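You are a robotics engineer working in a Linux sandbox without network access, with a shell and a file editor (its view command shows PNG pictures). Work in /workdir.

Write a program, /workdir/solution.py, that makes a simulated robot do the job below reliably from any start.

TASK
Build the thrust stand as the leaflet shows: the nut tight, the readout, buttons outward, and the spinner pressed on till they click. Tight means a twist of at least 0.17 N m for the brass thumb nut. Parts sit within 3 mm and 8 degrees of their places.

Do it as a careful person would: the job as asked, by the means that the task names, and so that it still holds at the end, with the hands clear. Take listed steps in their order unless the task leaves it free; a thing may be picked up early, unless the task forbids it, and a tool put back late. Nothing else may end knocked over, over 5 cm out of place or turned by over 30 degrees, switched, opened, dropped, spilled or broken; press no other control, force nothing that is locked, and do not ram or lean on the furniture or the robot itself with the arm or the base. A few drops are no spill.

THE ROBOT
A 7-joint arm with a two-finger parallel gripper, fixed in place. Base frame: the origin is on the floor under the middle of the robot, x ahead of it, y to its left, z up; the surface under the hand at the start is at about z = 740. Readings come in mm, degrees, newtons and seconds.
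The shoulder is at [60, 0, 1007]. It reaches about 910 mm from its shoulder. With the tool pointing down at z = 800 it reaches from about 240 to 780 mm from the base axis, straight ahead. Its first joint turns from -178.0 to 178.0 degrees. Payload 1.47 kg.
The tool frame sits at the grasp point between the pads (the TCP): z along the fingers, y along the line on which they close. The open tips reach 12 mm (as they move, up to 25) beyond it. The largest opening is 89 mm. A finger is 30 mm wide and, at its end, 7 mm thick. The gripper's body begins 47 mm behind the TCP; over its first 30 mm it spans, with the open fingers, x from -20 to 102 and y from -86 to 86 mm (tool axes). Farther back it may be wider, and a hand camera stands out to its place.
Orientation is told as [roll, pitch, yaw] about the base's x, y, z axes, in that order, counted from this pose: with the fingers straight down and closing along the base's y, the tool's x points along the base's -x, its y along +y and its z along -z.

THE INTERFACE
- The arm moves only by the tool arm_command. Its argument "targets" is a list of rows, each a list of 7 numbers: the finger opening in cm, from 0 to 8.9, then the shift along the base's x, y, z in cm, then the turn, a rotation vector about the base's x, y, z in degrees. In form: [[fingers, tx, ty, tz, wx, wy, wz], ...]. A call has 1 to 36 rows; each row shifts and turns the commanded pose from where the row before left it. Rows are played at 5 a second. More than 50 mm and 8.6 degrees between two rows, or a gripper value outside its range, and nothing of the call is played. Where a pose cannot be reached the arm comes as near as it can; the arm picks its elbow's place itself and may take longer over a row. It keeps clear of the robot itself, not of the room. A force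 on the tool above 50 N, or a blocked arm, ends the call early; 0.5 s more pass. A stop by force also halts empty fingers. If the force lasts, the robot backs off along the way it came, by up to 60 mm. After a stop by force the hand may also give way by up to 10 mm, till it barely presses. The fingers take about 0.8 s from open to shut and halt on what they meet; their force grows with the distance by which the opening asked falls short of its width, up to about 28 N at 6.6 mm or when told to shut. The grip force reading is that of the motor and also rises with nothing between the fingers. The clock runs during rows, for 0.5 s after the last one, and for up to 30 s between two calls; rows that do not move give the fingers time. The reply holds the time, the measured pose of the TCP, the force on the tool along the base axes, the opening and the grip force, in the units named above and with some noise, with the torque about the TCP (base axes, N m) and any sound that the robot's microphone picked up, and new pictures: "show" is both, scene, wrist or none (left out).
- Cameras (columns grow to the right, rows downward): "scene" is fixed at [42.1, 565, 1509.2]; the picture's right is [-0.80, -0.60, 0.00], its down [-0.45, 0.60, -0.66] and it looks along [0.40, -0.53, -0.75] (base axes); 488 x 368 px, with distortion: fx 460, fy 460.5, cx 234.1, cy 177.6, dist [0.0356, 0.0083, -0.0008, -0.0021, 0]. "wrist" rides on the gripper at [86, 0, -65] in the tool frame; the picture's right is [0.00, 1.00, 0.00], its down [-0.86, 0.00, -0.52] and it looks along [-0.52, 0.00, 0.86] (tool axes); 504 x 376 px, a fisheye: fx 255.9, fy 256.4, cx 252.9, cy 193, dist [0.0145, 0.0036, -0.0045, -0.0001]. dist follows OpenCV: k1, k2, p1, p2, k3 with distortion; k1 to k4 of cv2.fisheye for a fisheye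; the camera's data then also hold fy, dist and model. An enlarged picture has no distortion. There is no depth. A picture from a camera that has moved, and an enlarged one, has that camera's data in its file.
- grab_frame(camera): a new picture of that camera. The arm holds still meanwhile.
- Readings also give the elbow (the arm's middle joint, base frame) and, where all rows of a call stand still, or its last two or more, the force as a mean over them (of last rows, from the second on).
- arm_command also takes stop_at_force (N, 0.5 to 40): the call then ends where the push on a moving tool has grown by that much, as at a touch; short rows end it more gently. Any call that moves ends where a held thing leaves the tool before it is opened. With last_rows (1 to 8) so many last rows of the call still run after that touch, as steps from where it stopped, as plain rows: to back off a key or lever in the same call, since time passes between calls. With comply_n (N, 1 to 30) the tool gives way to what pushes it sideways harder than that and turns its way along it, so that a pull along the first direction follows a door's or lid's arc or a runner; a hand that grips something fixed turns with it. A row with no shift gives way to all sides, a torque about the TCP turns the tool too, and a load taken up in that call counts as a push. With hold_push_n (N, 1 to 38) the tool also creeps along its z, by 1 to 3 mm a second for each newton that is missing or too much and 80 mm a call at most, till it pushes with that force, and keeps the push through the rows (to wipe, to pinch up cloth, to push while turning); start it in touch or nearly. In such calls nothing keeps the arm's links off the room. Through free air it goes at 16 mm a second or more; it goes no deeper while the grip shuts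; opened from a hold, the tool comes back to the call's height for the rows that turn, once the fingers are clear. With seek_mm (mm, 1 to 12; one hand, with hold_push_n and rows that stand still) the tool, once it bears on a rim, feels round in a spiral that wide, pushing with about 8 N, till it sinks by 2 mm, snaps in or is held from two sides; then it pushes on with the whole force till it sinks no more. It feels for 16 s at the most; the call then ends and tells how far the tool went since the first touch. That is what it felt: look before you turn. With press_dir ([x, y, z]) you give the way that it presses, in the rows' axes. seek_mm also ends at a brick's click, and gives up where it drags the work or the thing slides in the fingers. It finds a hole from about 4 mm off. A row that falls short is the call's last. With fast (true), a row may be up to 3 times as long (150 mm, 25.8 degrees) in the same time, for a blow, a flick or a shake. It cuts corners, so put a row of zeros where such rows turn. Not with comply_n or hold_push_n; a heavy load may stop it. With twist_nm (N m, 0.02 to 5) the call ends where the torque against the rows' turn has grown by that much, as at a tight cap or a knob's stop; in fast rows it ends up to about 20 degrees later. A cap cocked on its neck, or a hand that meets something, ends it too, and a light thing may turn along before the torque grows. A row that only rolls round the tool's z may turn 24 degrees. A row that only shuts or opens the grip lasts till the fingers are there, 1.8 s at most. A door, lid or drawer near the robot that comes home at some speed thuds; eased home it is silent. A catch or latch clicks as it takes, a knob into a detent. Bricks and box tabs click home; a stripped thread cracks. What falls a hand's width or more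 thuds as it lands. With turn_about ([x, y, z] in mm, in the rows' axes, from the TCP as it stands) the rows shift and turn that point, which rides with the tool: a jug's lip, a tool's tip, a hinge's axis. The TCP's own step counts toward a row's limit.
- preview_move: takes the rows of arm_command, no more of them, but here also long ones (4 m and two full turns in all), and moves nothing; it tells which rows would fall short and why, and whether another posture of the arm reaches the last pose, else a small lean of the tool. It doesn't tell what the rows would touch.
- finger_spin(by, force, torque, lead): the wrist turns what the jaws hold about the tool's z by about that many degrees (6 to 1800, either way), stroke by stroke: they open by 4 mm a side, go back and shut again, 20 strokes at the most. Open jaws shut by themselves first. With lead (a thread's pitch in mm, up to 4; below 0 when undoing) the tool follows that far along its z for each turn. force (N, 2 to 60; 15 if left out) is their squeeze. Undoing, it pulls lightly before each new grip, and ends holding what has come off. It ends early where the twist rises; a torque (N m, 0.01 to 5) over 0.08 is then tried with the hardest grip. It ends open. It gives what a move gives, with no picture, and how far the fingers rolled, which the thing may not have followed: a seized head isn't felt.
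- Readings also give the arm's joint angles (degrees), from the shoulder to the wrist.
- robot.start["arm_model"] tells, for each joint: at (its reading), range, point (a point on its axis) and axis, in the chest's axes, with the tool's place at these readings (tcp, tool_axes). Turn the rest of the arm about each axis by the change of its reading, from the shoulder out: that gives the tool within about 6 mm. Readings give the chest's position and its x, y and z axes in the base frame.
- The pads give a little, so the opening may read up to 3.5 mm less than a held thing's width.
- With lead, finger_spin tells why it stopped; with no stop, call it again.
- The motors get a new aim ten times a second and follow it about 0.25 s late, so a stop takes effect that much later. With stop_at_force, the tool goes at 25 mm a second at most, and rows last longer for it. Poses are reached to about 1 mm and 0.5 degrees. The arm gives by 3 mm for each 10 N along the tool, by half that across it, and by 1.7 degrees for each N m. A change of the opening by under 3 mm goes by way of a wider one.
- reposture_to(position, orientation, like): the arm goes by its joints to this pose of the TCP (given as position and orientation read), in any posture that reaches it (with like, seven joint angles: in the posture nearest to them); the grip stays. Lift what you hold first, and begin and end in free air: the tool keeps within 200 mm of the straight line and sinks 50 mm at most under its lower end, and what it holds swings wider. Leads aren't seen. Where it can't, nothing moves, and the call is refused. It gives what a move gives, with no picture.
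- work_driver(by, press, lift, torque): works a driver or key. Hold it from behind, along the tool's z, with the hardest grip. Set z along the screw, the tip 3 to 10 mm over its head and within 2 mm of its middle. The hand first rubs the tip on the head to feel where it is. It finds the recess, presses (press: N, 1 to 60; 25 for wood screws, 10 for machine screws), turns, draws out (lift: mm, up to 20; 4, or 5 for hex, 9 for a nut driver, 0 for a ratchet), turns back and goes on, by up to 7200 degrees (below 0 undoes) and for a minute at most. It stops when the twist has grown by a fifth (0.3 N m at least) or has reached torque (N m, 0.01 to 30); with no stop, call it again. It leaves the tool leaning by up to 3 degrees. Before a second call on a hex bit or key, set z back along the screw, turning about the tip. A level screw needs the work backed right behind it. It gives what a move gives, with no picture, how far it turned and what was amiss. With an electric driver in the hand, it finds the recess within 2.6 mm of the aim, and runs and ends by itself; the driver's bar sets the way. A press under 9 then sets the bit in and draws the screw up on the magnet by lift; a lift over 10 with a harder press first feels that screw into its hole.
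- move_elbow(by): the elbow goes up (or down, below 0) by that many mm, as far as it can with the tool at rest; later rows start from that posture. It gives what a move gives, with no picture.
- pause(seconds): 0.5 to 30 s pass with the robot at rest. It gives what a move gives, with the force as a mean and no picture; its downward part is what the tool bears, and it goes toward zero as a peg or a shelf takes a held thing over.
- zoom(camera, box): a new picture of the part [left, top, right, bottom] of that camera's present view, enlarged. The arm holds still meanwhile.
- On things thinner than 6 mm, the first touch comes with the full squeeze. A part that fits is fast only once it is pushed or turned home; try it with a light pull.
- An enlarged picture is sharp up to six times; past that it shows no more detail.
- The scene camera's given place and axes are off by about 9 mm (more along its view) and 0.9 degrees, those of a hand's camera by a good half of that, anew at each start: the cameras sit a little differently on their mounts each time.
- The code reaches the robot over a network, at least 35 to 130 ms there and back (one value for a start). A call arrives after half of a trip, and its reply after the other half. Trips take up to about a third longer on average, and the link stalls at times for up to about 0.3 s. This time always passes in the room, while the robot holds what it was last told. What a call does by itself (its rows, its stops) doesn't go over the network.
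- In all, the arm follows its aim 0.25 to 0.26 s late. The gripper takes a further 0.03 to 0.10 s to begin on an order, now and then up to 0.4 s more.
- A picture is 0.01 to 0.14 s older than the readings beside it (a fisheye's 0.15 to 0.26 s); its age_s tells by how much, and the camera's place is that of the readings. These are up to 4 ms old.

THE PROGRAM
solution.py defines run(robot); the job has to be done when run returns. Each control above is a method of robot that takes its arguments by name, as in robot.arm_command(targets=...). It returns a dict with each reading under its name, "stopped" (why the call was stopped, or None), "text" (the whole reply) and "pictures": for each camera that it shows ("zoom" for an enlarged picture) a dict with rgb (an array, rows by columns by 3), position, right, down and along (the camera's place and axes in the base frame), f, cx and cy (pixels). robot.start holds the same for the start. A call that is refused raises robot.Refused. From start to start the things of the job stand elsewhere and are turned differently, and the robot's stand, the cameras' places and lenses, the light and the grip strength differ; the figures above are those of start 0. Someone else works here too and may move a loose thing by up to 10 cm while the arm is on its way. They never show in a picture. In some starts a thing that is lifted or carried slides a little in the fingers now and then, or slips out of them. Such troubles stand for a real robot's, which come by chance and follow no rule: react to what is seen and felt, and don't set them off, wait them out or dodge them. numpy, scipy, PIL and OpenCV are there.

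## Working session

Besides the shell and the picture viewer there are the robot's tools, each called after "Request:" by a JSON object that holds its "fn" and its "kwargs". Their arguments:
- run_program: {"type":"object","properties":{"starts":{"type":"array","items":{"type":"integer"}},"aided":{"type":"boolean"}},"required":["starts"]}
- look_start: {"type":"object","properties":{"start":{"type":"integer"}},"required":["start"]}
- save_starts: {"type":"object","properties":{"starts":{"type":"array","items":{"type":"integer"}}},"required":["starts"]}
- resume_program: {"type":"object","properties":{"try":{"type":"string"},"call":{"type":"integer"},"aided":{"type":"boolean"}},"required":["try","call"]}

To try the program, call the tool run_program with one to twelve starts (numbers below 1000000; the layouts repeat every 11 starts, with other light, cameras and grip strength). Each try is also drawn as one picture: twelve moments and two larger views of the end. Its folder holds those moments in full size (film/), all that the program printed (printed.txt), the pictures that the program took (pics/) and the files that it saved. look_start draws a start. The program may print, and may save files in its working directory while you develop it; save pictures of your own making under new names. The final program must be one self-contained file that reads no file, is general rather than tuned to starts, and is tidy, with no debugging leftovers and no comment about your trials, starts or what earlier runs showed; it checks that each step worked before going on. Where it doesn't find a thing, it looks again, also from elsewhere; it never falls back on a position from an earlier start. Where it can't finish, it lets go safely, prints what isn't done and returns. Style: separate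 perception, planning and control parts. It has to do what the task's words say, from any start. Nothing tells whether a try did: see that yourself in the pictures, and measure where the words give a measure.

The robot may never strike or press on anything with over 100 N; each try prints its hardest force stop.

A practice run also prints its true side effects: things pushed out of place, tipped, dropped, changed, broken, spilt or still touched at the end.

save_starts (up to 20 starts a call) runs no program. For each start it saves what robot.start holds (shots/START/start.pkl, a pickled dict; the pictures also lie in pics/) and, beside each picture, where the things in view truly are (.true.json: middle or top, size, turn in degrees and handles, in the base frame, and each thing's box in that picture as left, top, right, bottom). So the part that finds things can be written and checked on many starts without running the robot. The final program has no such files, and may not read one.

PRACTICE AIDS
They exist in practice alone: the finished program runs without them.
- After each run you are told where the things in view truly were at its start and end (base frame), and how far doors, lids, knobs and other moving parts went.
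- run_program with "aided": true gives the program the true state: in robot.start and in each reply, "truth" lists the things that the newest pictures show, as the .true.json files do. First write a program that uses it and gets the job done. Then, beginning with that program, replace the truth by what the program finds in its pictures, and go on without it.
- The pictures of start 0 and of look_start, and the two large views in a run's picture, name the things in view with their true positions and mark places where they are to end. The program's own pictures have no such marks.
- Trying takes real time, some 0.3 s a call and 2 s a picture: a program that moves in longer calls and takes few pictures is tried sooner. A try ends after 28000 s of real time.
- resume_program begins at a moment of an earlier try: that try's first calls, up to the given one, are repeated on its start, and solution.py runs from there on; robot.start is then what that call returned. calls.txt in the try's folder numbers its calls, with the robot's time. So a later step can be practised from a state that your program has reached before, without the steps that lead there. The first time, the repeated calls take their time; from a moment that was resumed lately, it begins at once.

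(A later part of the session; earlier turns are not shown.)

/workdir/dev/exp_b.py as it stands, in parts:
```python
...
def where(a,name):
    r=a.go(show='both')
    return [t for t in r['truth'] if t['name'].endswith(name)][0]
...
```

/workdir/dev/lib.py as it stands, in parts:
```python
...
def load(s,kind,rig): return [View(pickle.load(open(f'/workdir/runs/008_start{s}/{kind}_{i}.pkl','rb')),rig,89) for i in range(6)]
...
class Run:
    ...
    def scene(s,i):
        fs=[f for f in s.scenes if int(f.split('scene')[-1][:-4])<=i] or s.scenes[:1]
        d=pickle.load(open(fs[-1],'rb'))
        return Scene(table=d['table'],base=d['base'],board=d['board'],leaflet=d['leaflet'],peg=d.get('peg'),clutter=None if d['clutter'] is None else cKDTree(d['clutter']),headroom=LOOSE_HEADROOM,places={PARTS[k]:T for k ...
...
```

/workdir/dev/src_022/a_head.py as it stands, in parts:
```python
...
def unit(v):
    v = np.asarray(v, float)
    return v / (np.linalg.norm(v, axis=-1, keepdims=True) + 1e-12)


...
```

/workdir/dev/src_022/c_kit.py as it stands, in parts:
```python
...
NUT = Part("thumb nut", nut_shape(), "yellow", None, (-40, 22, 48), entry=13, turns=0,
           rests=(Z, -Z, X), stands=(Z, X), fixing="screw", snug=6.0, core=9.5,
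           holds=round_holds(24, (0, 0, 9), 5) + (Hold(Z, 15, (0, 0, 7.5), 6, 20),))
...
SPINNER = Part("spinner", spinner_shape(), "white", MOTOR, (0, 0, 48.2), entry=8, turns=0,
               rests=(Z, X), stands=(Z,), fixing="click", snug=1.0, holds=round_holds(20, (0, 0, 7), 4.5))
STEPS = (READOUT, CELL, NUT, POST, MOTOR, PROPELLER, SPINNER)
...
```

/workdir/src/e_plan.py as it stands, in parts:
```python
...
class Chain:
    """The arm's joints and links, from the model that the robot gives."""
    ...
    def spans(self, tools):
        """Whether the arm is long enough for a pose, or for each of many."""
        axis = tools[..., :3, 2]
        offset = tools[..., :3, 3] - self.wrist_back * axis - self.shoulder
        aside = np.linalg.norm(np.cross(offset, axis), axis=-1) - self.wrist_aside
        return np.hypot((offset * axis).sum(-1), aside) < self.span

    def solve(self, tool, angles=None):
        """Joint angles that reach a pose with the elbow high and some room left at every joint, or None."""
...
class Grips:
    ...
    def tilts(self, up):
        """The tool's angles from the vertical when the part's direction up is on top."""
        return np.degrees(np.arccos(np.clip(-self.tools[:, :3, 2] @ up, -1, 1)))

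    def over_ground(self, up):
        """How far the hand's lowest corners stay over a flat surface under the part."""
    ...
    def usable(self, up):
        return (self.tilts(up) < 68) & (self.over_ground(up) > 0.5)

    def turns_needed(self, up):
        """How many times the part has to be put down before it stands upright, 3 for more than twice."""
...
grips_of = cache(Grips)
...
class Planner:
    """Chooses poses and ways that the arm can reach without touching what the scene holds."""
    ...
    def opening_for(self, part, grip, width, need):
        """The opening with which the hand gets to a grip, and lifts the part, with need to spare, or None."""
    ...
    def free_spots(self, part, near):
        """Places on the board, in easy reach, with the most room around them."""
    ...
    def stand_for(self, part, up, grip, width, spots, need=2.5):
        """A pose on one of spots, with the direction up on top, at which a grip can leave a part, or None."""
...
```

```bash
cd /workdir && cut -c1-220 runs/022_start26/log.txt | tail -110
```

```text
[ 688   466 #241]    feel False err [-0.79  0.05  1.03] F [0.6, -0.4, 0.3] w 41.6 
[ 690   467 #242]    shut 23.7 26.0 [-0.3, 0.5, 0.4] [ 16.  42.   8.  89.  -7.  49. -86.]
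[ 704   475 #246]  held  246 0.66 0.54 shift [-0.06 -0.4  -0.4 ] turn [0.04 1.56 0.  ]
[ 711   480 #248]    feel True  F [-0.5, 0.1, 0.2] w 23.7 
[ 726   493 #257] inspect thumb nut [ 631.2  238.8  762.9 -180.    -0.   -97.6] [0.71 0.65] [254, 257] 
[ 726   493 #257] move thumb nut DOWN [631.9 238.6 762.9 180.   -0.  142.7] 24 42.0 tilt 0 0 at [ -0.   0. -12.]
[ 736   503 #260]  confirm True [ 631.1  238.3  762.9 -180.     0.   -97.7] [0.68 0.63 0.61]
[ 739   507 #261]    feel False err [-0.62  0.29  0.33] F [0.0, -0.3, -0.1] w 41.8 
[ 741   509 #262]    shut 22.5 25.8 [-0.5, 0.3, -0.4] [  13.   42.   12.   89.  -11.   49. -113.]
[ 756   517 #266]  held  266 0.66 0.55 shift [-0.03 -0.36 -0.29] turn [ 0.02  1.43 -0.  ]
[ 764   522 #268]    feel True  F [-1.1, 0.3, 0.4] w 22.5 
[ 782   535 #277] inspect thumb nut [ 631.4  239.   762.9 -180.     0.   142.5] [0.72 0.64] [274, 277] 
[ 783   535 #277] move thumb nut DOWN [631.9 238.6 762.9 180.   -0.   82.7] 24 42.0 tilt 0 0 at [  0.   0. -12.]
[ 791   544 #280]  confirm True [631.5 239.1 762.9 180.    0.  142.4] [0.72 0.66 0.61]
[ 794   547 #281]    feel False err [-0.66 -1.08  0.73] F [0.7, -1.1, -0.2] w 41.6 
[ 796   549 #282]    shut 23.3 25.5 [0.8, 0.2, 0.3] [ 22.  42.   1.  90.  -1.  49. -59.]
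[ 807   555 #286]  held  286 0.66 0.5 shift [-0.05 -0.38 -0.53] turn [-0.    1.42  0.  ]
[ 814   560 #288]    feel True  F [-0.6, -0.2, 0.6] w 23.3 
[ 831   573 #297] inspect thumb nut [630.8 238.1 762.9 180.   -0.   82.5] [0.68 0.66] [294, 297] 
[ 831   573 #297] move thumb nut DOWN [631.9 238.6 762.9 180.   -0.  -37.3] 24 42.0 tilt 0 0 at [  0.  -0. -12.]
[ 837   578 #300]  confirm True [630.9 237.8 762.9 180.   -0.   82.4] [0.7  0.63 0.61]
[ 841   582 #301]    feel False err [-0.76  0.14  0.33] F [0.3, 0.1, 0.4] w 41.7 
[ 843   583 #302]    shut 22.0 26.3 [-0.6, -0.7, 0.3] [  15.   42.   10.   90.   -9.   49. -115.]
[ 859   592 #306]  held  306 0.65 0.52 shift [-0.04 -0.33 -0.4 ] turn [ 0.02  1.32 -0.  ]
[ 867   596 #308]    feel True  F [0.4, 0.2, 0.4] w 22.0 
[ 884   610 #317] inspect thumb nut [ 631.4  238.7  762.9 -180.    -0.   -37.5] [0.72 0.63] [314, 317] 
[ 885   610 #317] move thumb nut DOWN [631.9 238.6 762.9 180.   -0.   82.7] 24 42.0 tilt 0 0 at [  0.   0. -12.]
[ 891   615 #320]  confirm True [631.6 238.4 762.9 180.   -0.  -37.6] [0.72 0.63 0.64]
[ 894   618 #321]    feel False err [-0.64  0.79  0.43] F [0.3, -0.5, 0.6] w 42.0 
[ 896   620 #322]    shut 23.5 26.1 [-0.4, 0.0, 1.0] [ 46.  46. -29.  89.  27.  52. 105.]
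[ 910   628 #326]  held  326 0.69 0.56 shift [ 0.01 -0.45  0.57] turn [-0.    0.64 -0.  ]
[ 917   633 #328]    feel True  F [-0.3, -0.1, 0.4] w 23.5 
[ 931   646 #337] inspect thumb nut [632.1 239.4 762.9 180.   -0.   82.9] [0.68 0.67] [334, 337] 
[ 931   646 #337] move thumb nut DOWN [631.9 238.6 762.9 180.   -0.   82.7] 24 42.0 tilt 0 0 at [  0.   0. -12.]
[ 938   653 #340]  confirm True [632.1 239.3 762.9 180.   -0.   83. ] [0.67 0.67 0.67]
[ 940   657 #341]    feel False err [0.01 0.05 0.83] F [-0.2, 0.5, 0.0] w 42.1 
[ 943   658 #342]    shut 23.1 26.1 [0.4, -0.8, 0.1] [28. 42. -6. 89.  6. 49. -3.]
[ 952   664 #346]  held  346 0.67 0.61 shift [-0.03 -0.37 -0.06] turn [-0.05  1.22  0.  ]
[ 959   668 #348]    feel True  F [0.3, -0.7, -0.1] w 23.1 
[ 975   681 #357] inspect thumb nut [631.9 239.  762.9 180.    0.   82.8] [0.7  0.62] [354, 357] 
[ 977   681 #357] move thumb nut DOWN [631.9 238.6 762.9 180.   -0.   82.7] 24 42.0 tilt 0 0 at [  0.   0. -12.]
[ 984   688 #360]  confirm True [632.  239.3 762.9 180.    0.   82.8] [0.72 0.61 0.67]
[ 986   692 #361]    feel False err [ 0.7  -0.16 -0.36] F [0.8, 0.5, 0.4] w 41.6 
[ 989   693 #362]    shut 23.5 25.9 [-0.7, -0.3, 0.2] [27. 43. -5. 88.  5. 50. -3.]
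[ 997   699 #366]  held  366 0.68 0.61 shift [-0.03 -0.39 -0.05] turn [-0.06  1.21  0.  ]
[1003   703 #368]    feel True  F [0.4, 0.5, -0.6] w 23.5 
[1017   716 #377] inspect thumb nut [632.2 238.8 762.9 180.   -0.   82.6] [0.67 0.67] [374, 377] 
[1018   716 #377] move thumb nut DOWN [631.9 238.6 762.9 180.   -0.  -37.3] 24 42.0 tilt 0 0 at [  0.  -0. -12.]
[1024   721 #380]  confirm True [632.3 238.6 762.9 180.   -0.   82.6] [0.67 0.67 0.62]
[1027   725 #381]    feel False err [0.08 0.63 0.54] F [-0.3, -0.6, -0.5] w 41.7 
[1029   727 #382]    shut 22.1 26.4 [-0.2, 0.3, 0.1] [  10.   43.   16.   89.  -14.   50. -111.]
[1044   735 #386]  held  386 0.66 0.58 shift [-0.04 -0.33 -0.17] turn [0.01 1.33 0.  ]
[1051   740 #388]    feel True  F [0.6, -0.6, 0.0] w 22.1 
[1067   753 #397] inspect thumb nut [632.2 239.  762.9 180.   -0.  -37.2] [0.73 0.6 ] [394, 397] 
[1068   753 #397] move thumb nut DOWN [631.9 238.6 762.9 180.   -0.   82.7] 24 42.0 tilt 0 0 at [  0.   0. -12.]
[1073   758 #400]  confirm True [632.1 239.  762.9 180.   -0.  -37.2] [0.73 0.6  0.64]
[1077   762 #401]    feel False err [0.23 0.54 0.65] F [-0.1, -0.4, -0.9] w 41.5 
[1079   763 #402]    shut 23.8 26.2 [-0.9, -0.5, 0.1] [ 42.  45. -25.  88.  22.  52. 107.]
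[1090   771 #406]  held  406 0.68 0.63 shift [-0.02 -0.38 -0.  ] turn [-0.06  1.09  0.  ]
[1096   776 #408]    feel True  F [-1.1, -0.7, -0.5] w 23.8 
[1110   789 #417] inspect thumb nut [632.2 239.6 762.9 180.   -0.   82.7] [0.7  0.66] [414, 417] 
[1110   789 #417] move thumb nut DOWN [631.9 238.6 762.9 180.   -0.  142.7] 24 42.0 tilt 0 0 at [ -0.   0. -12.]
[1118   798 #420]  confirm True [632.3 239.5 762.9 180.   -0.   82.6] [0.69 0.66 0.68]
[1121   801 #421]    feel False err [0.48 0.68 1.26] F [0.6, 0.0, -0.3] w 41.6 
[1123   803 #422]    shut 21.9 26.2 [-0.5, 0.0, 0.4] [ 32.  43. -11.  88.  10.  50.  54.]
[1134   809 #426]  held  426 0.66 0.58 shift [ 0.   -0.36  0.42] turn [ 0.04  1.01 -0.  ]
[1141   814 #428]    feel True  F [0.2, 0.4, 0.1] w 21.9 
[1155   827 #437] inspect thumb nut [631.9 239.6 762.9 180.   -0.  142.7] [0.68 0.67] [434, 437] 
[1156   827 #437] move thumb nut DOWN [631.9 238.6 762.9 180.   -0.  142.7] 24 42.0 tilt 0 0 at [ -0.   0. -12.]
[1163   834 #440]  confirm True [632.1 239.7 762.9 180.    0.  142.8] [0.7  0.64 0.63]
[1165   838 #441]    feel False err [-0.96 -0.65  0.66] F [0.5, -0.5, 0.0] w 42.1 
[1167   839 #442]    shut 21.8 25.7 [0.2, -0.2, -0.2] [22. 42.  2. 89. -2. 49.  1.]
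[1175   844 #446]  held  446 0.65 0.58 shift [-0.03 -0.39 -0.11] turn [-0.03  1.16  0.  ]
[1181   849 #448]    feel True  F [0.7, -0.2, 0.9] w 21.8 
[1197   862 #457] inspect thumb nut [631.8 238.6 762.9 180.   -0.  142.8] [0.67 0.67] [454, 457] 
[1198   862 #457] move thumb nut DOWN [ 631.9  238.6  762.9 -180.    -0.   -97.3] 24 42.0 tilt 0 0 at [ -0.  -0. -12.]
[1207   872 #460]  confirm True [632.  238.4 762.9 180.    0.  142.9] [0.69 0.63 0.64]
[1210   876 #461]    feel False err [ 0.54 -1.26  0.26] F [0.7, 0.4, -0.3] w 42.1 
[1212   878 #462]    shut 23.8 26.1 [-0.1, 0.8, -0.1] [ 35.  44. -16.  89.  14.  50. 111.]
[1225   886 #466]  held  466 0.63 0.54 shift [-0.03 -0.36 -0.32] turn [-0.05  1.21  0.  ]
[1232   891 #468]    feel True  F [0.6, 0.2, 0.7] w 23.8 
[1247   904 #477] inspect thumb nut [ 631.8  238.2  762.9 -180.    -0.   -97.4] [0.73 0.64] [474, 477] 
[1248   904 #477] move thumb nut DOWN [631.9 238.6 762.9 180.   -0.  142.7] 24 42.0 tilt 0 0 at [ -0.   0. -12.]
[1257   914 #480]  confirm True [ 631.5  237.8  762.9 -180.     0.   -97.4] [0.68 0.62 0.61]
[1260   918 #481]    feel False err [ 0.82 -0.11 -0.23] F [0.3, 0.4, 0.5] w 41.5 
[1262   920 #482]    shut 21.9 25.4 [0.8, 0.3, -0.1] [   3.   45.   25.   88.  -23.   52. -107.]
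[1276   928 #486]  held  486 0.65 0.53 shift [-0.04 -0.44 -0.3 ] turn [-0.1   1.37  0.  ]
[1283   933 #488]    feel True  F [-0.1, 0.3, 0.6] w 21.9 
[1298   946 #497] inspect thumb nut [631.9 238.1 762.9 180.   -0.  142.6] [0.68 0.66] [494, 497] 
[1298   946 #497] move thumb nut DOWN [ 631.9  238.6  762.9 -180.    -0.   -97.3] 24 42.0 tilt 0 0 at [ -0.  -0. -12.]
[1308   956 #500]  confirm True [632.2 237.9 762.9 180.    0.  142.6] [0.68 0.62 0.64]
[1311   960 #501]    feel False err [-1.24 -0.65 -1.23] F [-0.9, 0.5, 0.4] w 42.0 
[1313   961 #502]    shut 23.4 26.0 [1.4, 0.1, -0.2] [ 34.  43. -14.  89.  13.  50. 112.]
[1325   969 #506]  held  506 0.64 0.59 shift [-0.01 -0.39 -0.02] turn [-0.09  0.87  0.  ]
[1331   974 #508]    feel True  F [-1.5, -0.4, 1.1] w 23.4 
[1346   987 #517] inspect thumb nut [ 631.1  239.4  762.9 -180.    -0.   -97.5] [0.69 0.63] [514, 517] 
[1347   987 #517] move thumb nut DOWN [631.9 238.6 762.9 180.   -0.  142.7] 24 42.0 tilt 0 0 at [ -0.   0. -12.]
[1356   997 #520]  confirm True [ 631.3  239.1  762.9 -180.     0.   -97.6] [0.73 0.65 0.61]
[1359  1001 #521]    feel False err [-1.07  0.54 -0.91] F [-0.3, 0.0, 0.5] w 42.7 
[1361  1002 #522]    shut 22.1 26.0 [-1.0, 0.0, 0.2] [   2.   46.   26.   89.  -24.   52. -106.]
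[1376  1011 #526]  held  526 0.61 0.55 shift [-0.03 -0.36 -0.17] turn [-0.06  1.27  0.  ]
[1383  1016 #528]    feel True  F [-0.6, -0.3, 0.6] w 22.0 
[1399  1028 #537] inspect thumb nut [631.2 239.6 762.9 180.    0.  142.9] [0.69 0.63] [534, 537] 
[1400  1028 #537] move thumb nut DOWN [631.9 238.6 762.9 180.   -0.  142.7] 24 42.0 tilt 0 0 at [ -0.   0. -12.]
[1407  1035 #540]  confirm True [631.2 239.8 762.9 180.    0.  142.9] [0.69 0.61 0.67]
[1410  1039 #541]    feel False err [ 0.03 -0.63  0.49] F [0.6, -1.2, -0.3] w 41.8 
[1412  1041 #542]    shut 22.0 25.8 [-0.2, 0.6, -0.3] [18. 42.  5. 89. -5. 49.  3.]
[1421  1046 #546]  held  546 0.65 0.59 shift [-0.03 -0.37 -0.08] turn [-0.02  1.2  -0.  ]
[1428  1050 #548]    feel True  F [-0.3, 0.4, 0.6] w 22.0 
[1431  1054 #550] TROUBLE the thumb nut would not go on run <module>
```

```bash
cd /workdir && cat dev/lib.py; cat dev/t_drop.py; ls runs/022_start26/scene*.pkl | tail -3;  ls runs/022_start22/scene*.pkl | tail -22; grep -n "TEST DROP" -B3 -A14 runs/022_start26/log.txt | tail -40 | cut -c1-200
```

```text
import sys,pickle,glob,json,time,warnings; warnings.simplefilter('ignore',UserWarning)
for f in sorted(glob.glob('/workdir/src/[a-d]*.py')): exec(open(f).read())
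np.set_printoptions(precision=2,suppress=True,linewidth=150)
def show(T): return np.r_[T[:3,3],Rotation.from_matrix(T[:3,:3]).as_euler('xyz',degrees=True)]
def truth(s):
    th={}
    for c in ['scene','wrist']:
        for t in json.load(open(f'/workdir/shots/{s}/pics/000_{c}.true.json'))['things']: th[t['name'].split()[-1]]=t
    return th
def load(s,kind,rig): return [View(pickle.load(open(f'/workdir/runs/008_start{s}/{kind}_{i}.pkl','rb')),rig,89) for i in range(6)]
KEY={'readout':'module','load cell':'cell','thumb nut':'nut','motor post':'post','motor':'motor','propeller':'propeller','spinner':'cap'}
def overlay(view,items,size=None):
    im=view.rgb.astype(np.uint8).copy(); im=cv2.resize(im,None,fx=2,fy=2,interpolation=cv2.INTER_CUBIC)
    for shape,frame in items:
        pts,_=shape.outline(apply(inverse(frame),view.eye)); pts=apply(frame,pts); pts=pts[view.sees(pts)] if len(pts) else pts
        for u in view.project(pts)[0]: cv2.circle(im,(int(round(2*u[0]+.5)),int(round(2*u[1]+.5))),2,(255,0,255),-1)
    return cv2.resize(im,(size,size),interpolation=cv2.INTER_AREA) if size else im
def sheet(ims,cols,name='/tmp/m.png'):
    ims=list(ims); ims+=[np.zeros_like(ims[0])]*(-len(ims)%cols)
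    cv2.imwrite(name,np.vstack([np.hstack(ims[i:i+cols]) for i in range(0,len(ims),cols)])[:,:,::-1])
PARTS={p.name:p for p in STEPS}
class Run:
    def __init__(s,name):
        s.dir=f'/workdir/runs/{name}'; s.meta={i:(m,o) for i,m,o in pickle.load(open(s.dir+'/views.pkl','rb'))}
        s.scenes=sorted(glob.glob(s.dir+'/scene*.pkl'),key=lambda f:int(f.split('scene')[-1][:-4])); s.rig=Rig()
        if s.scenes: s.rig.correction=pickle.load(open(s.scenes[0],'rb'))['corr']
    def view(s,i):
        m,o=s.meta[i]; v=View(dict(m,rgb=cv2.imread(f'{s.dir}/v{i:03d}.png')[:,:,::-1]),s.rig,o); v.id=i; v.opening=o; return v
    def scene(s,i):
        fs=[f for f in s.scenes if int(f.split('scene')[-1][:-4])<=i] or s.scenes[:1]
        d=pickle.load(open(fs[-1],'rb'))
        return Scene(table=d['table'],base=d['base'],board=d['board'],leaflet=d['leaflet'],peg=d.get('peg'),clutter=None if d['clutter'] is None else cKDTree(d['clutter']),headroom=LOOSE_HEADROOM,places={PARTS[k]:T for k,T in d['places'].items()},fitted=[PARTS[k] for k in d['fitted']])
    def held(s,i):
        n,T=pickle.load(open(f'{s.dir}/held{i:03d}.pkl','rb')); return PARTS[n],T
def crop(v,sh,T,size=500,m=1.25):
    c=v.project(apply(T,sh.middle))[0]; R=sh.radius*v.scale(apply(T,sh.middle))*m; k=size/(2*R)
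    M=np.array([[k,0,size/2-k*c[0]],[0,k,size/2-k*c[1]]]); im=cv2.warpAffine(v.rgb.astype(np.uint8),M,(size,size),flags=cv2.INTER_CUBIC)
    im=(255*(im/255.)**0.7).astype(np.uint8)
    pts,_=sh.outline(apply(inverse(T),v.eye)); pts=apply(T,pts)
    for u in v.project(pts)[0]: cv2.circle(im,tuple(np.round(16*(M@np.r_[u,1])).astype(int)),22,(255,0,255),-1,cv2.LINE_AA,4)
    return im
"""How often can a part that has fallen near the stand be got back? args: run, count, part names"""
exec(open('/workdir/dev/lib.py').read()); exec(open('/workdir/src/e_plan.py').read())
cv2.setNumThreads(1)
name=sys.argv[1]; R=Run(name); s=int(name.split('start')[1])%11
chain=Chain(pickle.load(open(f'/workdir/shots/{s}/start.pkl','rb')))
def staged(part):
    sc=R.scene(0); sc.places={}; sc.fitted=[]; sc.peg=None
    for p in STEPS[:STEPS.index(part)]: sc.places[p]=sc.seats(p)[0]; sc.fitted.append(p)
    return sc
LIE={'spinner':(Z,unit((1,0,-.26)),unit((1,0,-.26))),'thumb nut':(Z,-Z,Z,X),'propeller':(Z,),'motor':(Z,X,X),'motor post':(Z,X,X),'load cell':(Z,Y,-Y),'readout':(Z,-Z,Y)}
def sample(part,sc,rng):
    while 1:
        p=apply(sc.base,rng.uniform(-1,1,3)*(125,100,0)); up=LIE[part.name][rng.integers(len(LIE[part.name]))]; yaw=rng.uniform(0,360)
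        for h in (0,15.2):
            T=resting(part.shape,np.array(up,float),yaw,p+Z*(h+.1)); loc=apply(inverse(sc.base),p)
            if h and (np.abs(loc[:2])>BASE.high[:2]-3).any(): continue
            if sc.clearance(apply(T,part.shape.points),skip=part)>-.2: return T,loc,h
def judge(part,sc,pl):
    m=pl.next_move(part,[]); T=sc.places[part]
    high=pose(turn(Z*(chain.azimuth(T[:3,3])-180))@TOOL_DOWN,T[:3,3]*(1,1,0)+Z*1020)
    if m is None:
        st=pl.rake_for(part,[])
        if st is None: return 'NONE',None
        if pl.route(high,drawn_back(st[0],35),0,None,0) is None: return 'rake-NOWAY',st
        return 'rake',st
    tool=T@m.grip; j=chain.solve(tool)[6]; L=Load(part,inverse(m.grip),m.width)
    if pl.route(high,tool@pose(origin=-Z*STANDOFF),m.opening,None,0) is None: return 'NOWAY-in',m
    if pl.route(shifted(tool,Z*LIFT),shifted(m.goal,Z*(part.entry+20 if m.fits else 30))@m.grip,m.width,L,j) is None: return 'NOWAY-out',m
    return ('fit' if m.fits else 'down'),m
if __name__=='__main__' and len(sys.argv)>3:
  for part in [p for p in STEPS if any(a in p.name.split() [-1] for a in sys.argv[3:])]:
    rng=np.random.default_rng(1); tally=Counter(); t0=time.time()
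    for k in range(int(sys.argv[2])):
        sc=staged(part); T,loc,h=sample(part,sc,rng); sc.places[part]=T; t1=time.time()
        r,m=judge(part,sc,Planner(chain,sc)); tally[r]+=1
        if r not in('fit','down'): print('  ',k,part.name,r,loc[:2].round(),'on base' if h else 'board','z',(T[:3,2]@sc.base[:3,:3]).round(1),'x',(T[:3,0]@sc.base[:3,:3]).round(1),'%.0fs'%(time.time()-t1),*(['way',(unit((m[1]-m[0])[:3,3])@sc.base[:3,:3]).round(1),'lean',round(angle_between(m[0][:3,2],-Z))] if r[:4]=='rake' else []),flush=True)
    print(part.name,dict(tally),'%.0fs'%(time.time()-t0),flush=True)
runs/022_start26/scene497.pkl
runs/022_start26/scene517.pkl
runs/022_start26/scene537.pkl
runs/022_start22/scene277.pkl
runs/022_start22/scene283.pkl
runs/022_start22/scene289.pkl
runs/022_start22/scene305.pkl
runs/022_start22/scene321.pkl
runs/022_start22/scene327.pkl
runs/022_start22/scene342.pkl
runs/022_start22/scene349.pkl
runs/022_start22/scene356.pkl
runs/022_start22/scene368.pkl
runs/022_start22/scene375.pkl
runs/022_start22/scene382.pkl
runs/022_start22/scene389.pkl
runs/022_start22/scene396.pkl
runs/022_start22/scene403.pkl
runs/022_start22/scene410.pkl
runs/022_start22/scene417.pkl
runs/022_start22/scene424.pkl
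runs/022_start22/scene431.pkl
runs/022_start22/scene438.pkl
runs/022_start22/scene445.pkl
runs/022_start22/scene452.pkl
18-[ 206   138 #72]    shut 38.1 25.6 [0.1, -0.5, -0.6] [ 50.  61.  11.  55. -15.  73.   4.]
19-[ 214   146 #74]    note  thud [47.7, 17.3, -3.5, 106.8, -1.5, 58.5, 84.0] 52.2 [442.9, 365.3, 894.1]
20-[ 215   147 #75]    shut 0.0 20.9 [0.5, 0.1, -0.8] [ 48.  17.  -4. 107.  -1.  59.  84.]
21:[ 215   147 #75] TROUBLE TEST DROP go fit
22-[ 218   151 #77] overlook 4
23-[ 236   163 #87]  sight spinner 0.41 [496.8 355.5 746.6  -0.   -0.   -0.7] 81
24-[ 238   163 #87]  sight readout 0.55 [443.1 385.2 747.8   0.    0.  -13.9] 81
25-[ 255   178 #93] inspect readout [443.1 385.5 747.9   0.   -0.  -14.3] [0.78 0.81] [90, 93] 
26-[ 270   189 #99] inspect motor [386.1 420.4 747.9  -0.   -0.   35.1] [0.67 0.69] [96, 99] 
27-[ 284   199 #105] inspect spinner [485.4 358.3 758.8 161.6 -80.9   3.2] [0.71 0.67] [102, 105] 
28-[ 288   199 #105] move NONE
29-[ 288   199 #105] RAKE readout
30-[ 301   212 #108]    feel False err [-0.13  0.94  0.25] F [-0.3, 0.0, -0.1] w 0.0 
31-[ 307   216 #109]    feel False err [-0.85  0.22  0.35] F [-0.4, 0.3, 0.5] w 0.0 
32-[ 325   228 #117] inspect readout [404.5 373.6 747.9   0.   -0.  -12.1] [0.84 0.78] [114, 117] 
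33-[ 327   228 #117] move readout FIT 60 78.0 tilt 0 0 at [ 0.  0. 26.]
34-[ 335   238 #120]  confirm True [404.5 373.6 747.9   0.   -0.  -12.1] [0.83 0.78 0.68]
35-[ 338   242 #121]    feel False err [-1.13  0.52  0.57] F [0.3, 0.7, 0.1] w 77.9 
--
60-[ 542   365 #182]    feel False err [ 0.76 -0.36  0.12] F [-0.1, 0.4, -0.1] w 42.0 
61-[ 544   366 #183]    shut 23.0 25.6 [-0.5, 0.7, 0.5] [34. 64.  1. 49. -1. 67.  5.]
62-[ 555   373 #186]    shut 0.0 18.5 [0.3, 0.3, 1.2] [ 32.  19.   2. 112.  -1.  49.   6.]
63:[ 555   373 #186] TROUBLE TEST DROP go fit
64-[ 571   384 #194] inspect load cell [503.9 268.3 775.1   0.    0.  -90.6] [0.64 0.65] [191, 194] [ 0.51 -0.76  0.    0.42]
65-[ 587   394 #200] inspect thumb nut FAILED [505.  300.5 795.9   0.   -0.   -1. ] 0.11 [197, 200]
66-[ 587   394 #200] overlook 4
67-[ 608   409 #210]  sight thumb nut 0.68 [534.3 324.  759.8   0.   -0.   -0.2] 204
68-[ 623   419 #216] inspect thumb nut [ 533.5  323.4  778.1 -180.    -0.    -0.2] [0.63 0.56] [213, 216] 
69-[ 625   419 #216] move thumb nut DOWN [631.9 238.6 762.9 180.   -0.   -7.3] 24 42.0 tilt 0 0 at [ -0.   0. -12.]
70-[ 634   426 #219]  confirm True [ 533.4  323.7  778.1 -180.    -0.    -0.3] [0.57 0.62 0.63]
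71-[ 638   430 #220]    feel False err [-0.26 -1.22 -0.07] F [-0.6, 0.5, 0.0] w 41.8 
72-[ 640   432 #221]    shut 23.7 25.8 [-0.4, 0.2, 1.7] [ 37.  32.  -3. 103.   2.  45.   3.]
73-[ 654   439 #226]  held  226 0.67 0.53 shift [-0.01 -0.41 -0.49] turn [-0.02  0.99  0.  ]
74-[ 660   444 #228]    feel True  F [-0.5, -0.2, 0.2] w 23.7 
75-[ 678   457 #237] inspect thumb nut [ 632.   238.4  762.9 -180.    -0.    -7.2] [0.68 0.66] [234, 237] 
76-[ 679   457 #237] move thumb nut DOWN [ 631.9  238.6  762.9 -180.    -0.   -97.3] 24 42.0 tilt 0 0 at [ -0.  -0. -12.]
77-[ 685   462 #240]  confirm True [ 632.   238.5  762.9 -180.    -0.    -7. ] [0.69 0.66 0.62]
```

```bash
cd /workdir && cat > /tmp/a.py <<'EOF'
exec(open('/workdir/dev/lib.py').read()); exec(open('/workdir/src/e_plan.py').read())
R=Run('022_start26'); sc=R.scene(537)
chain=Chain(pickle.load(open(f'/workdir/shots/4/start.pkl','rb'))); pl=Planner(chain,sc)
g=grips_of(NUT); T=sc.places[NUT]; up=T[2,:3]
print(up,g.turns_needed(-Z),g.turns_needed(X))
ok=g.usable(up)&g.usable(X); print(ok.sum())
spots=pl.free_spots(NUT,T[:3,3]); print(spots)
for i in np.flatnonzero(ok):
    print(i,g.widths[i],g.tools[i][:3,3],g.tilts(up)[i].round(),g.tilts(X)[i].round(),g.over_ground(up)[i].round(1),g.over_ground(X)[i].round(1),chain.spans(T@g.tools[i]),chain.solve(T@g.tools[i]) is not None,pl.opening_for(NUT,g.tools[i],g.widths[i],2.5),pl.stand_for(NUT,X,g.tools[i],g.widths[i],spots) is not None)
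ok=g.usable(Z)&g.usable(X); print(ok.sum())
EOF
OMP_NUM_THREADS=1 python3 /tmp/a.py
```

```text
[-0.  0. -1.] 3 3
0
[array([631.93, 238.63, 747.87]), array([466.77,  22.47, 747.86]), array([633.82, 318.6 , 747.87])]
0
```

```bash
cd /workdir && cat > /tmp/a.py <<'EOF'
exec(open('/workdir/dev/lib.py').read()); exec(open('/workdir/src/e_plan.py').read())
for p in STEPS:
    g=grips_of(p)
    for up in [Z,-Z,X,-X,Y,-Y]+([unit((1,0,-.26))] if p is SPINNER else []):
        u=g.usable(up)
        print(p.name,up,'turns',g.turns_needed(up),'usable',u.sum(),'to',[(s.tolist(),int((u&g.usable(s)).sum()), round(float(np.max(np.where(u&(g.tilts(s)<68),g.over_ground(s),-99))),1)) for s in p.stands], 'slantfit',int((u&(g.tilts(Z)<95)).sum()))
EOF
OMP_NUM_THREADS=1 python3 /tmp/a.py
```

```text
readout [0. 0. 1.] turns 0 usable 358 to [([0.0, 0.0, 1.0], 358, 6.5), ([0.0, 1.0, 0.0], 8, 6.9), ([-0.0, -1.0, -0.0], 8, 6.9)] slantfit 358
readout [-0. -0. -1.] turns 2 usable 260 to [([0.0, 0.0, 1.0], 0, -99.0), ([0.0, 1.0, 0.0], 4, 5.3), ([-0.0, -1.0, -0.0], 4, 5.3)] slantfit 0
readout [1. 0. 0.] turns 1 usable 936 to [([0.0, 0.0, 1.0], 25, 4.9), ([0.0, 1.0, 0.0], 111, 25.9), ([-0.0, -1.0, -0.0], 8, 1.9)] slantfit 718
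readout [-1. -0. -0.] turns 1 usable 936 to [([0.0, 0.0, 1.0], 25, 4.9), ([0.0, 1.0, 0.0], 111, 25.9), ([-0.0, -1.0, -0.0], 8, 1.9)] slantfit 718
readout [0. 1. 0.] turns 1 usable 848 to [([0.0, 0.0, 1.0], 8, 4.7), ([0.0, 1.0, 0.0], 848, 27.5), ([-0.0, -1.0, -0.0], 0, -99.0)] slantfit 675
readout [-0. -1. -0.] turns 1 usable 458 to [([0.0, 0.0, 1.0], 8, 4.7), ([0.0, 1.0, 0.0], 0, -99.0), ([-0.0, -1.0, -0.0], 458, 14.6)] slantfit 285
load cell [0. 0. 1.] turns 0 usable 854 to [([0.0, 0.0, 1.0], 854, 6.5), ([0.0, 1.0, 0.0], 0, -2.7), ([-0.0, -1.0, -0.0], 0, -2.7), ([1.0, 0.0, 0.0], 95, 50.8), ([-1.0, -0.0, -0.0], 114, 54.8)] slantfit 854
load cell [-0. -0. -1.] turns 2 usable 1884 to [([0.0, 0.0, 1.0], 0, -99.0), ([0.0, 1.0, 0.0], 8, 4.7), ([-0.0, -1.0, -0.0], 8, 4.7), ([1.0, 0.0, 0.0], 284, 56.7), ([-1.0, -0.0, -0.0], 325, 60.7)] slantfit 0
load cell [1. 0. 0.] turns 1 usable 2250 to [([0.0, 0.0, 1.0], 95, 4.9), ([0.0, 1.0, 0.0], 8, 4.7), ([-0.0, -1.0, -0.0], 8, 4.7), ([1.0, 0.0, 0.0], 2250, 58.5), ([-1.0, -0.0, -0.0], 0, -99.0)] slantfit 1373
load cell [-1. -0. -0.] turns 1 usable 2542 to [([0.0, 0.0, 1.0], 114, 4.9), ([0.0, 1.0, 0.0], 36, 4.9), ([-0.0, -1.0, -0.0], 36, 4.9), ([1.0, 0.0, 0.0], 0, -99.0), ([-1.0, -0.0, -0.0], 2542, 62.5)] slantfit 1605
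load cell [0. 1. 0.] turns 2 usable 352 to [([0.0, 0.0, 1.0], 0, -2.2), ([0.0, 1.0, 0.0], 352, 6.5), ([-0.0, -1.0, -0.0], 0, -99.0), ([1.0, 0.0, 0.0], 8, 6.8), ([-1.0, -0.0, -0.0], 36, 54.8)] slantfit 281
load cell [-0. -1. -0.] turns 2 usable 352 to [([0.0, 0.0, 1.0], 0, -2.2), ([0.0, 1.0, 0.0], 0, -99.0), ([-0.0, -1.0, -0.0], 352, 6.5), ([1.0, 0.0, 0.0], 8, 6.8), ([-1.0, -0.0, -0.0], 36, 54.8)] slantfit 281
thumb nut [0. 0. 1.] turns 0 usable 828 to [([0.0, 0.0, 1.0], 828, 5.5), ([1.0, 0.0, 0.0], 0, -1.0)] slantfit 828
thumb nut [-0. -0. -1.] turns 3 usable 240 to [([0.0, 0.0, 1.0], 0, -99.0), ([1.0, 0.0, 0.0], 0, -12.6)] slantfit 0
thumb nut [1. 0. 0.] turns 3 usable 468 to [([0.0, 0.0, 1.0], 0, -0.7), ([1.0, 0.0, 0.0], 468, 8.3)] slantfit 362
thumb nut [-1. -0. -0.] turns 3 usable 468 to [([0.0, 0.0, 1.0], 0, -0.7), ([1.0, 0.0, 0.0], 0, -99.0)] slantfit 362
thumb nut [0. 1. 0.] turns 3 usable 468 to [([0.0, 0.0, 1.0], 0, -0.7), ([1.0, 0.0, 0.0], 0, -0.4)] slantfit 362
thumb nut [-0. -1. -0.] turns 3 usable 468 to [([0.0, 0.0, 1.0], 0, -0.7), ([1.0, 0.0, 0.0], 0, -0.4)] slantfit 362
motor post [0. 0. 1.] turns 0 usable 1892 to [([0.0, 0.0, 1.0], 1892, 37.1)] slantfit 1892
motor post [-0. -0. -1.] turns 3 usable 1800 to [([0.0, 0.0, 1.0], 0, -99.0)] slantfit 0
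motor post [1. 0. 0.] turns 1 usable 128 to [([0.0, 0.0, 1.0], 21, 27.6)] slantfit 84
motor post [-1. -0. -0.] turns 1 usable 128 to [([0.0, 0.0, 1.0], 21, 27.6)] slantfit 84
motor post [0. 1. 0.] turns 1 usable 128 to [([0.0, 0.0, 1.0], 21, 27.6)] slantfit 84
motor post [-0. -1. -0.] turns 1 usable 128 to [([0.0, 0.0, 1.0], 21, 27.6)] slantfit 84
motor [0. 0. 1.] turns 0 usable 1160 to [([0.0, 0.0, 1.0], 1160, 21.5)] slantfit 1160
motor [-0. -0. -1.] turns 3 usable 1940 to [([0.0, 0.0, 1.0], 0, -99.0)] slantfit 0
motor [1. 0. 0.] turns 1 usable 610 to [([0.0, 0.0, 1.0], 41, 16.6)] slantfit 335
motor [-1. -0. -0.] turns 1 usable 610 to [([0.0, 0.0, 1.0], 41, 16.6)] slantfit 335
motor [0. 1. 0.] turns 1 usable 610 to [([0.0, 0.0, 1.0], 41, 16.6)] slantfit 335
motor [-0. -1. -0.] turns 1 usable 610 to [([0.0, 0.0, 1.0], 41, 16.6)] slantfit 335
propeller [0. 0. 1.] turns 0 usable 72 to [([0.0, 0.0, 1.0], 72, 3.5)] slantfit 72
propeller [-0. -0. -1.] turns 3 usable 14 to [([0.0, 0.0, 1.0], 0, -99.0)] slantfit 0
propeller [1. 0. 0.] turns 1 usable 536 to [([0.0, 0.0, 1.0], 6, 1.8)] slantfit 283
propeller [-1. -0. -0.] turns 1 usable 536 to [([0.0, 0.0, 1.0], 6, 1.8)] slantfit 283
propeller [0. 1. 0.] turns 3 usable 0 to [([0.0, 0.0, 1.0], 0, -99.0)] slantfit 0
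propeller [-0. -1. -0.] turns 3 usable 0 to [([0.0, 0.0, 1.0], 0, -99.0)] slantfit 0
spinner [0. 0. 1.] turns 0 usable 588 to [([0.0, 0.0, 1.0], 588, 4.0)] slantfit 588
spinner [-0. -0. -1.] turns 3 usable 2244 to [([0.0, 0.0, 1.0], 0, -99.0)] slantfit 0
spinner [1. 0. 0.] turns 3 usable 188 to [([0.0, 0.0, 1.0], 0, -3.8)] slantfit 109
spinner [-1. -0. -0.] turns 3 usable 188 to [([0.0, 0.0, 1.0], 0, -3.8)] slantfit 109
spinner [0. 1. 0.] turns 3 usable 188 to [([0.0, 0.0, 1.0], 0, -3.8)] slantfit 109
spinner [-0. -1. -0.] turns 3 usable 188 to [([0.0, 0.0, 1.0], 0, -3.8)] slantfit 109
spinner [ 0.97  0.   -0.25] turns 3 usable 232 to [([0.0, 0.0, 1.0], 0, -8.2)] slantfit 76
```

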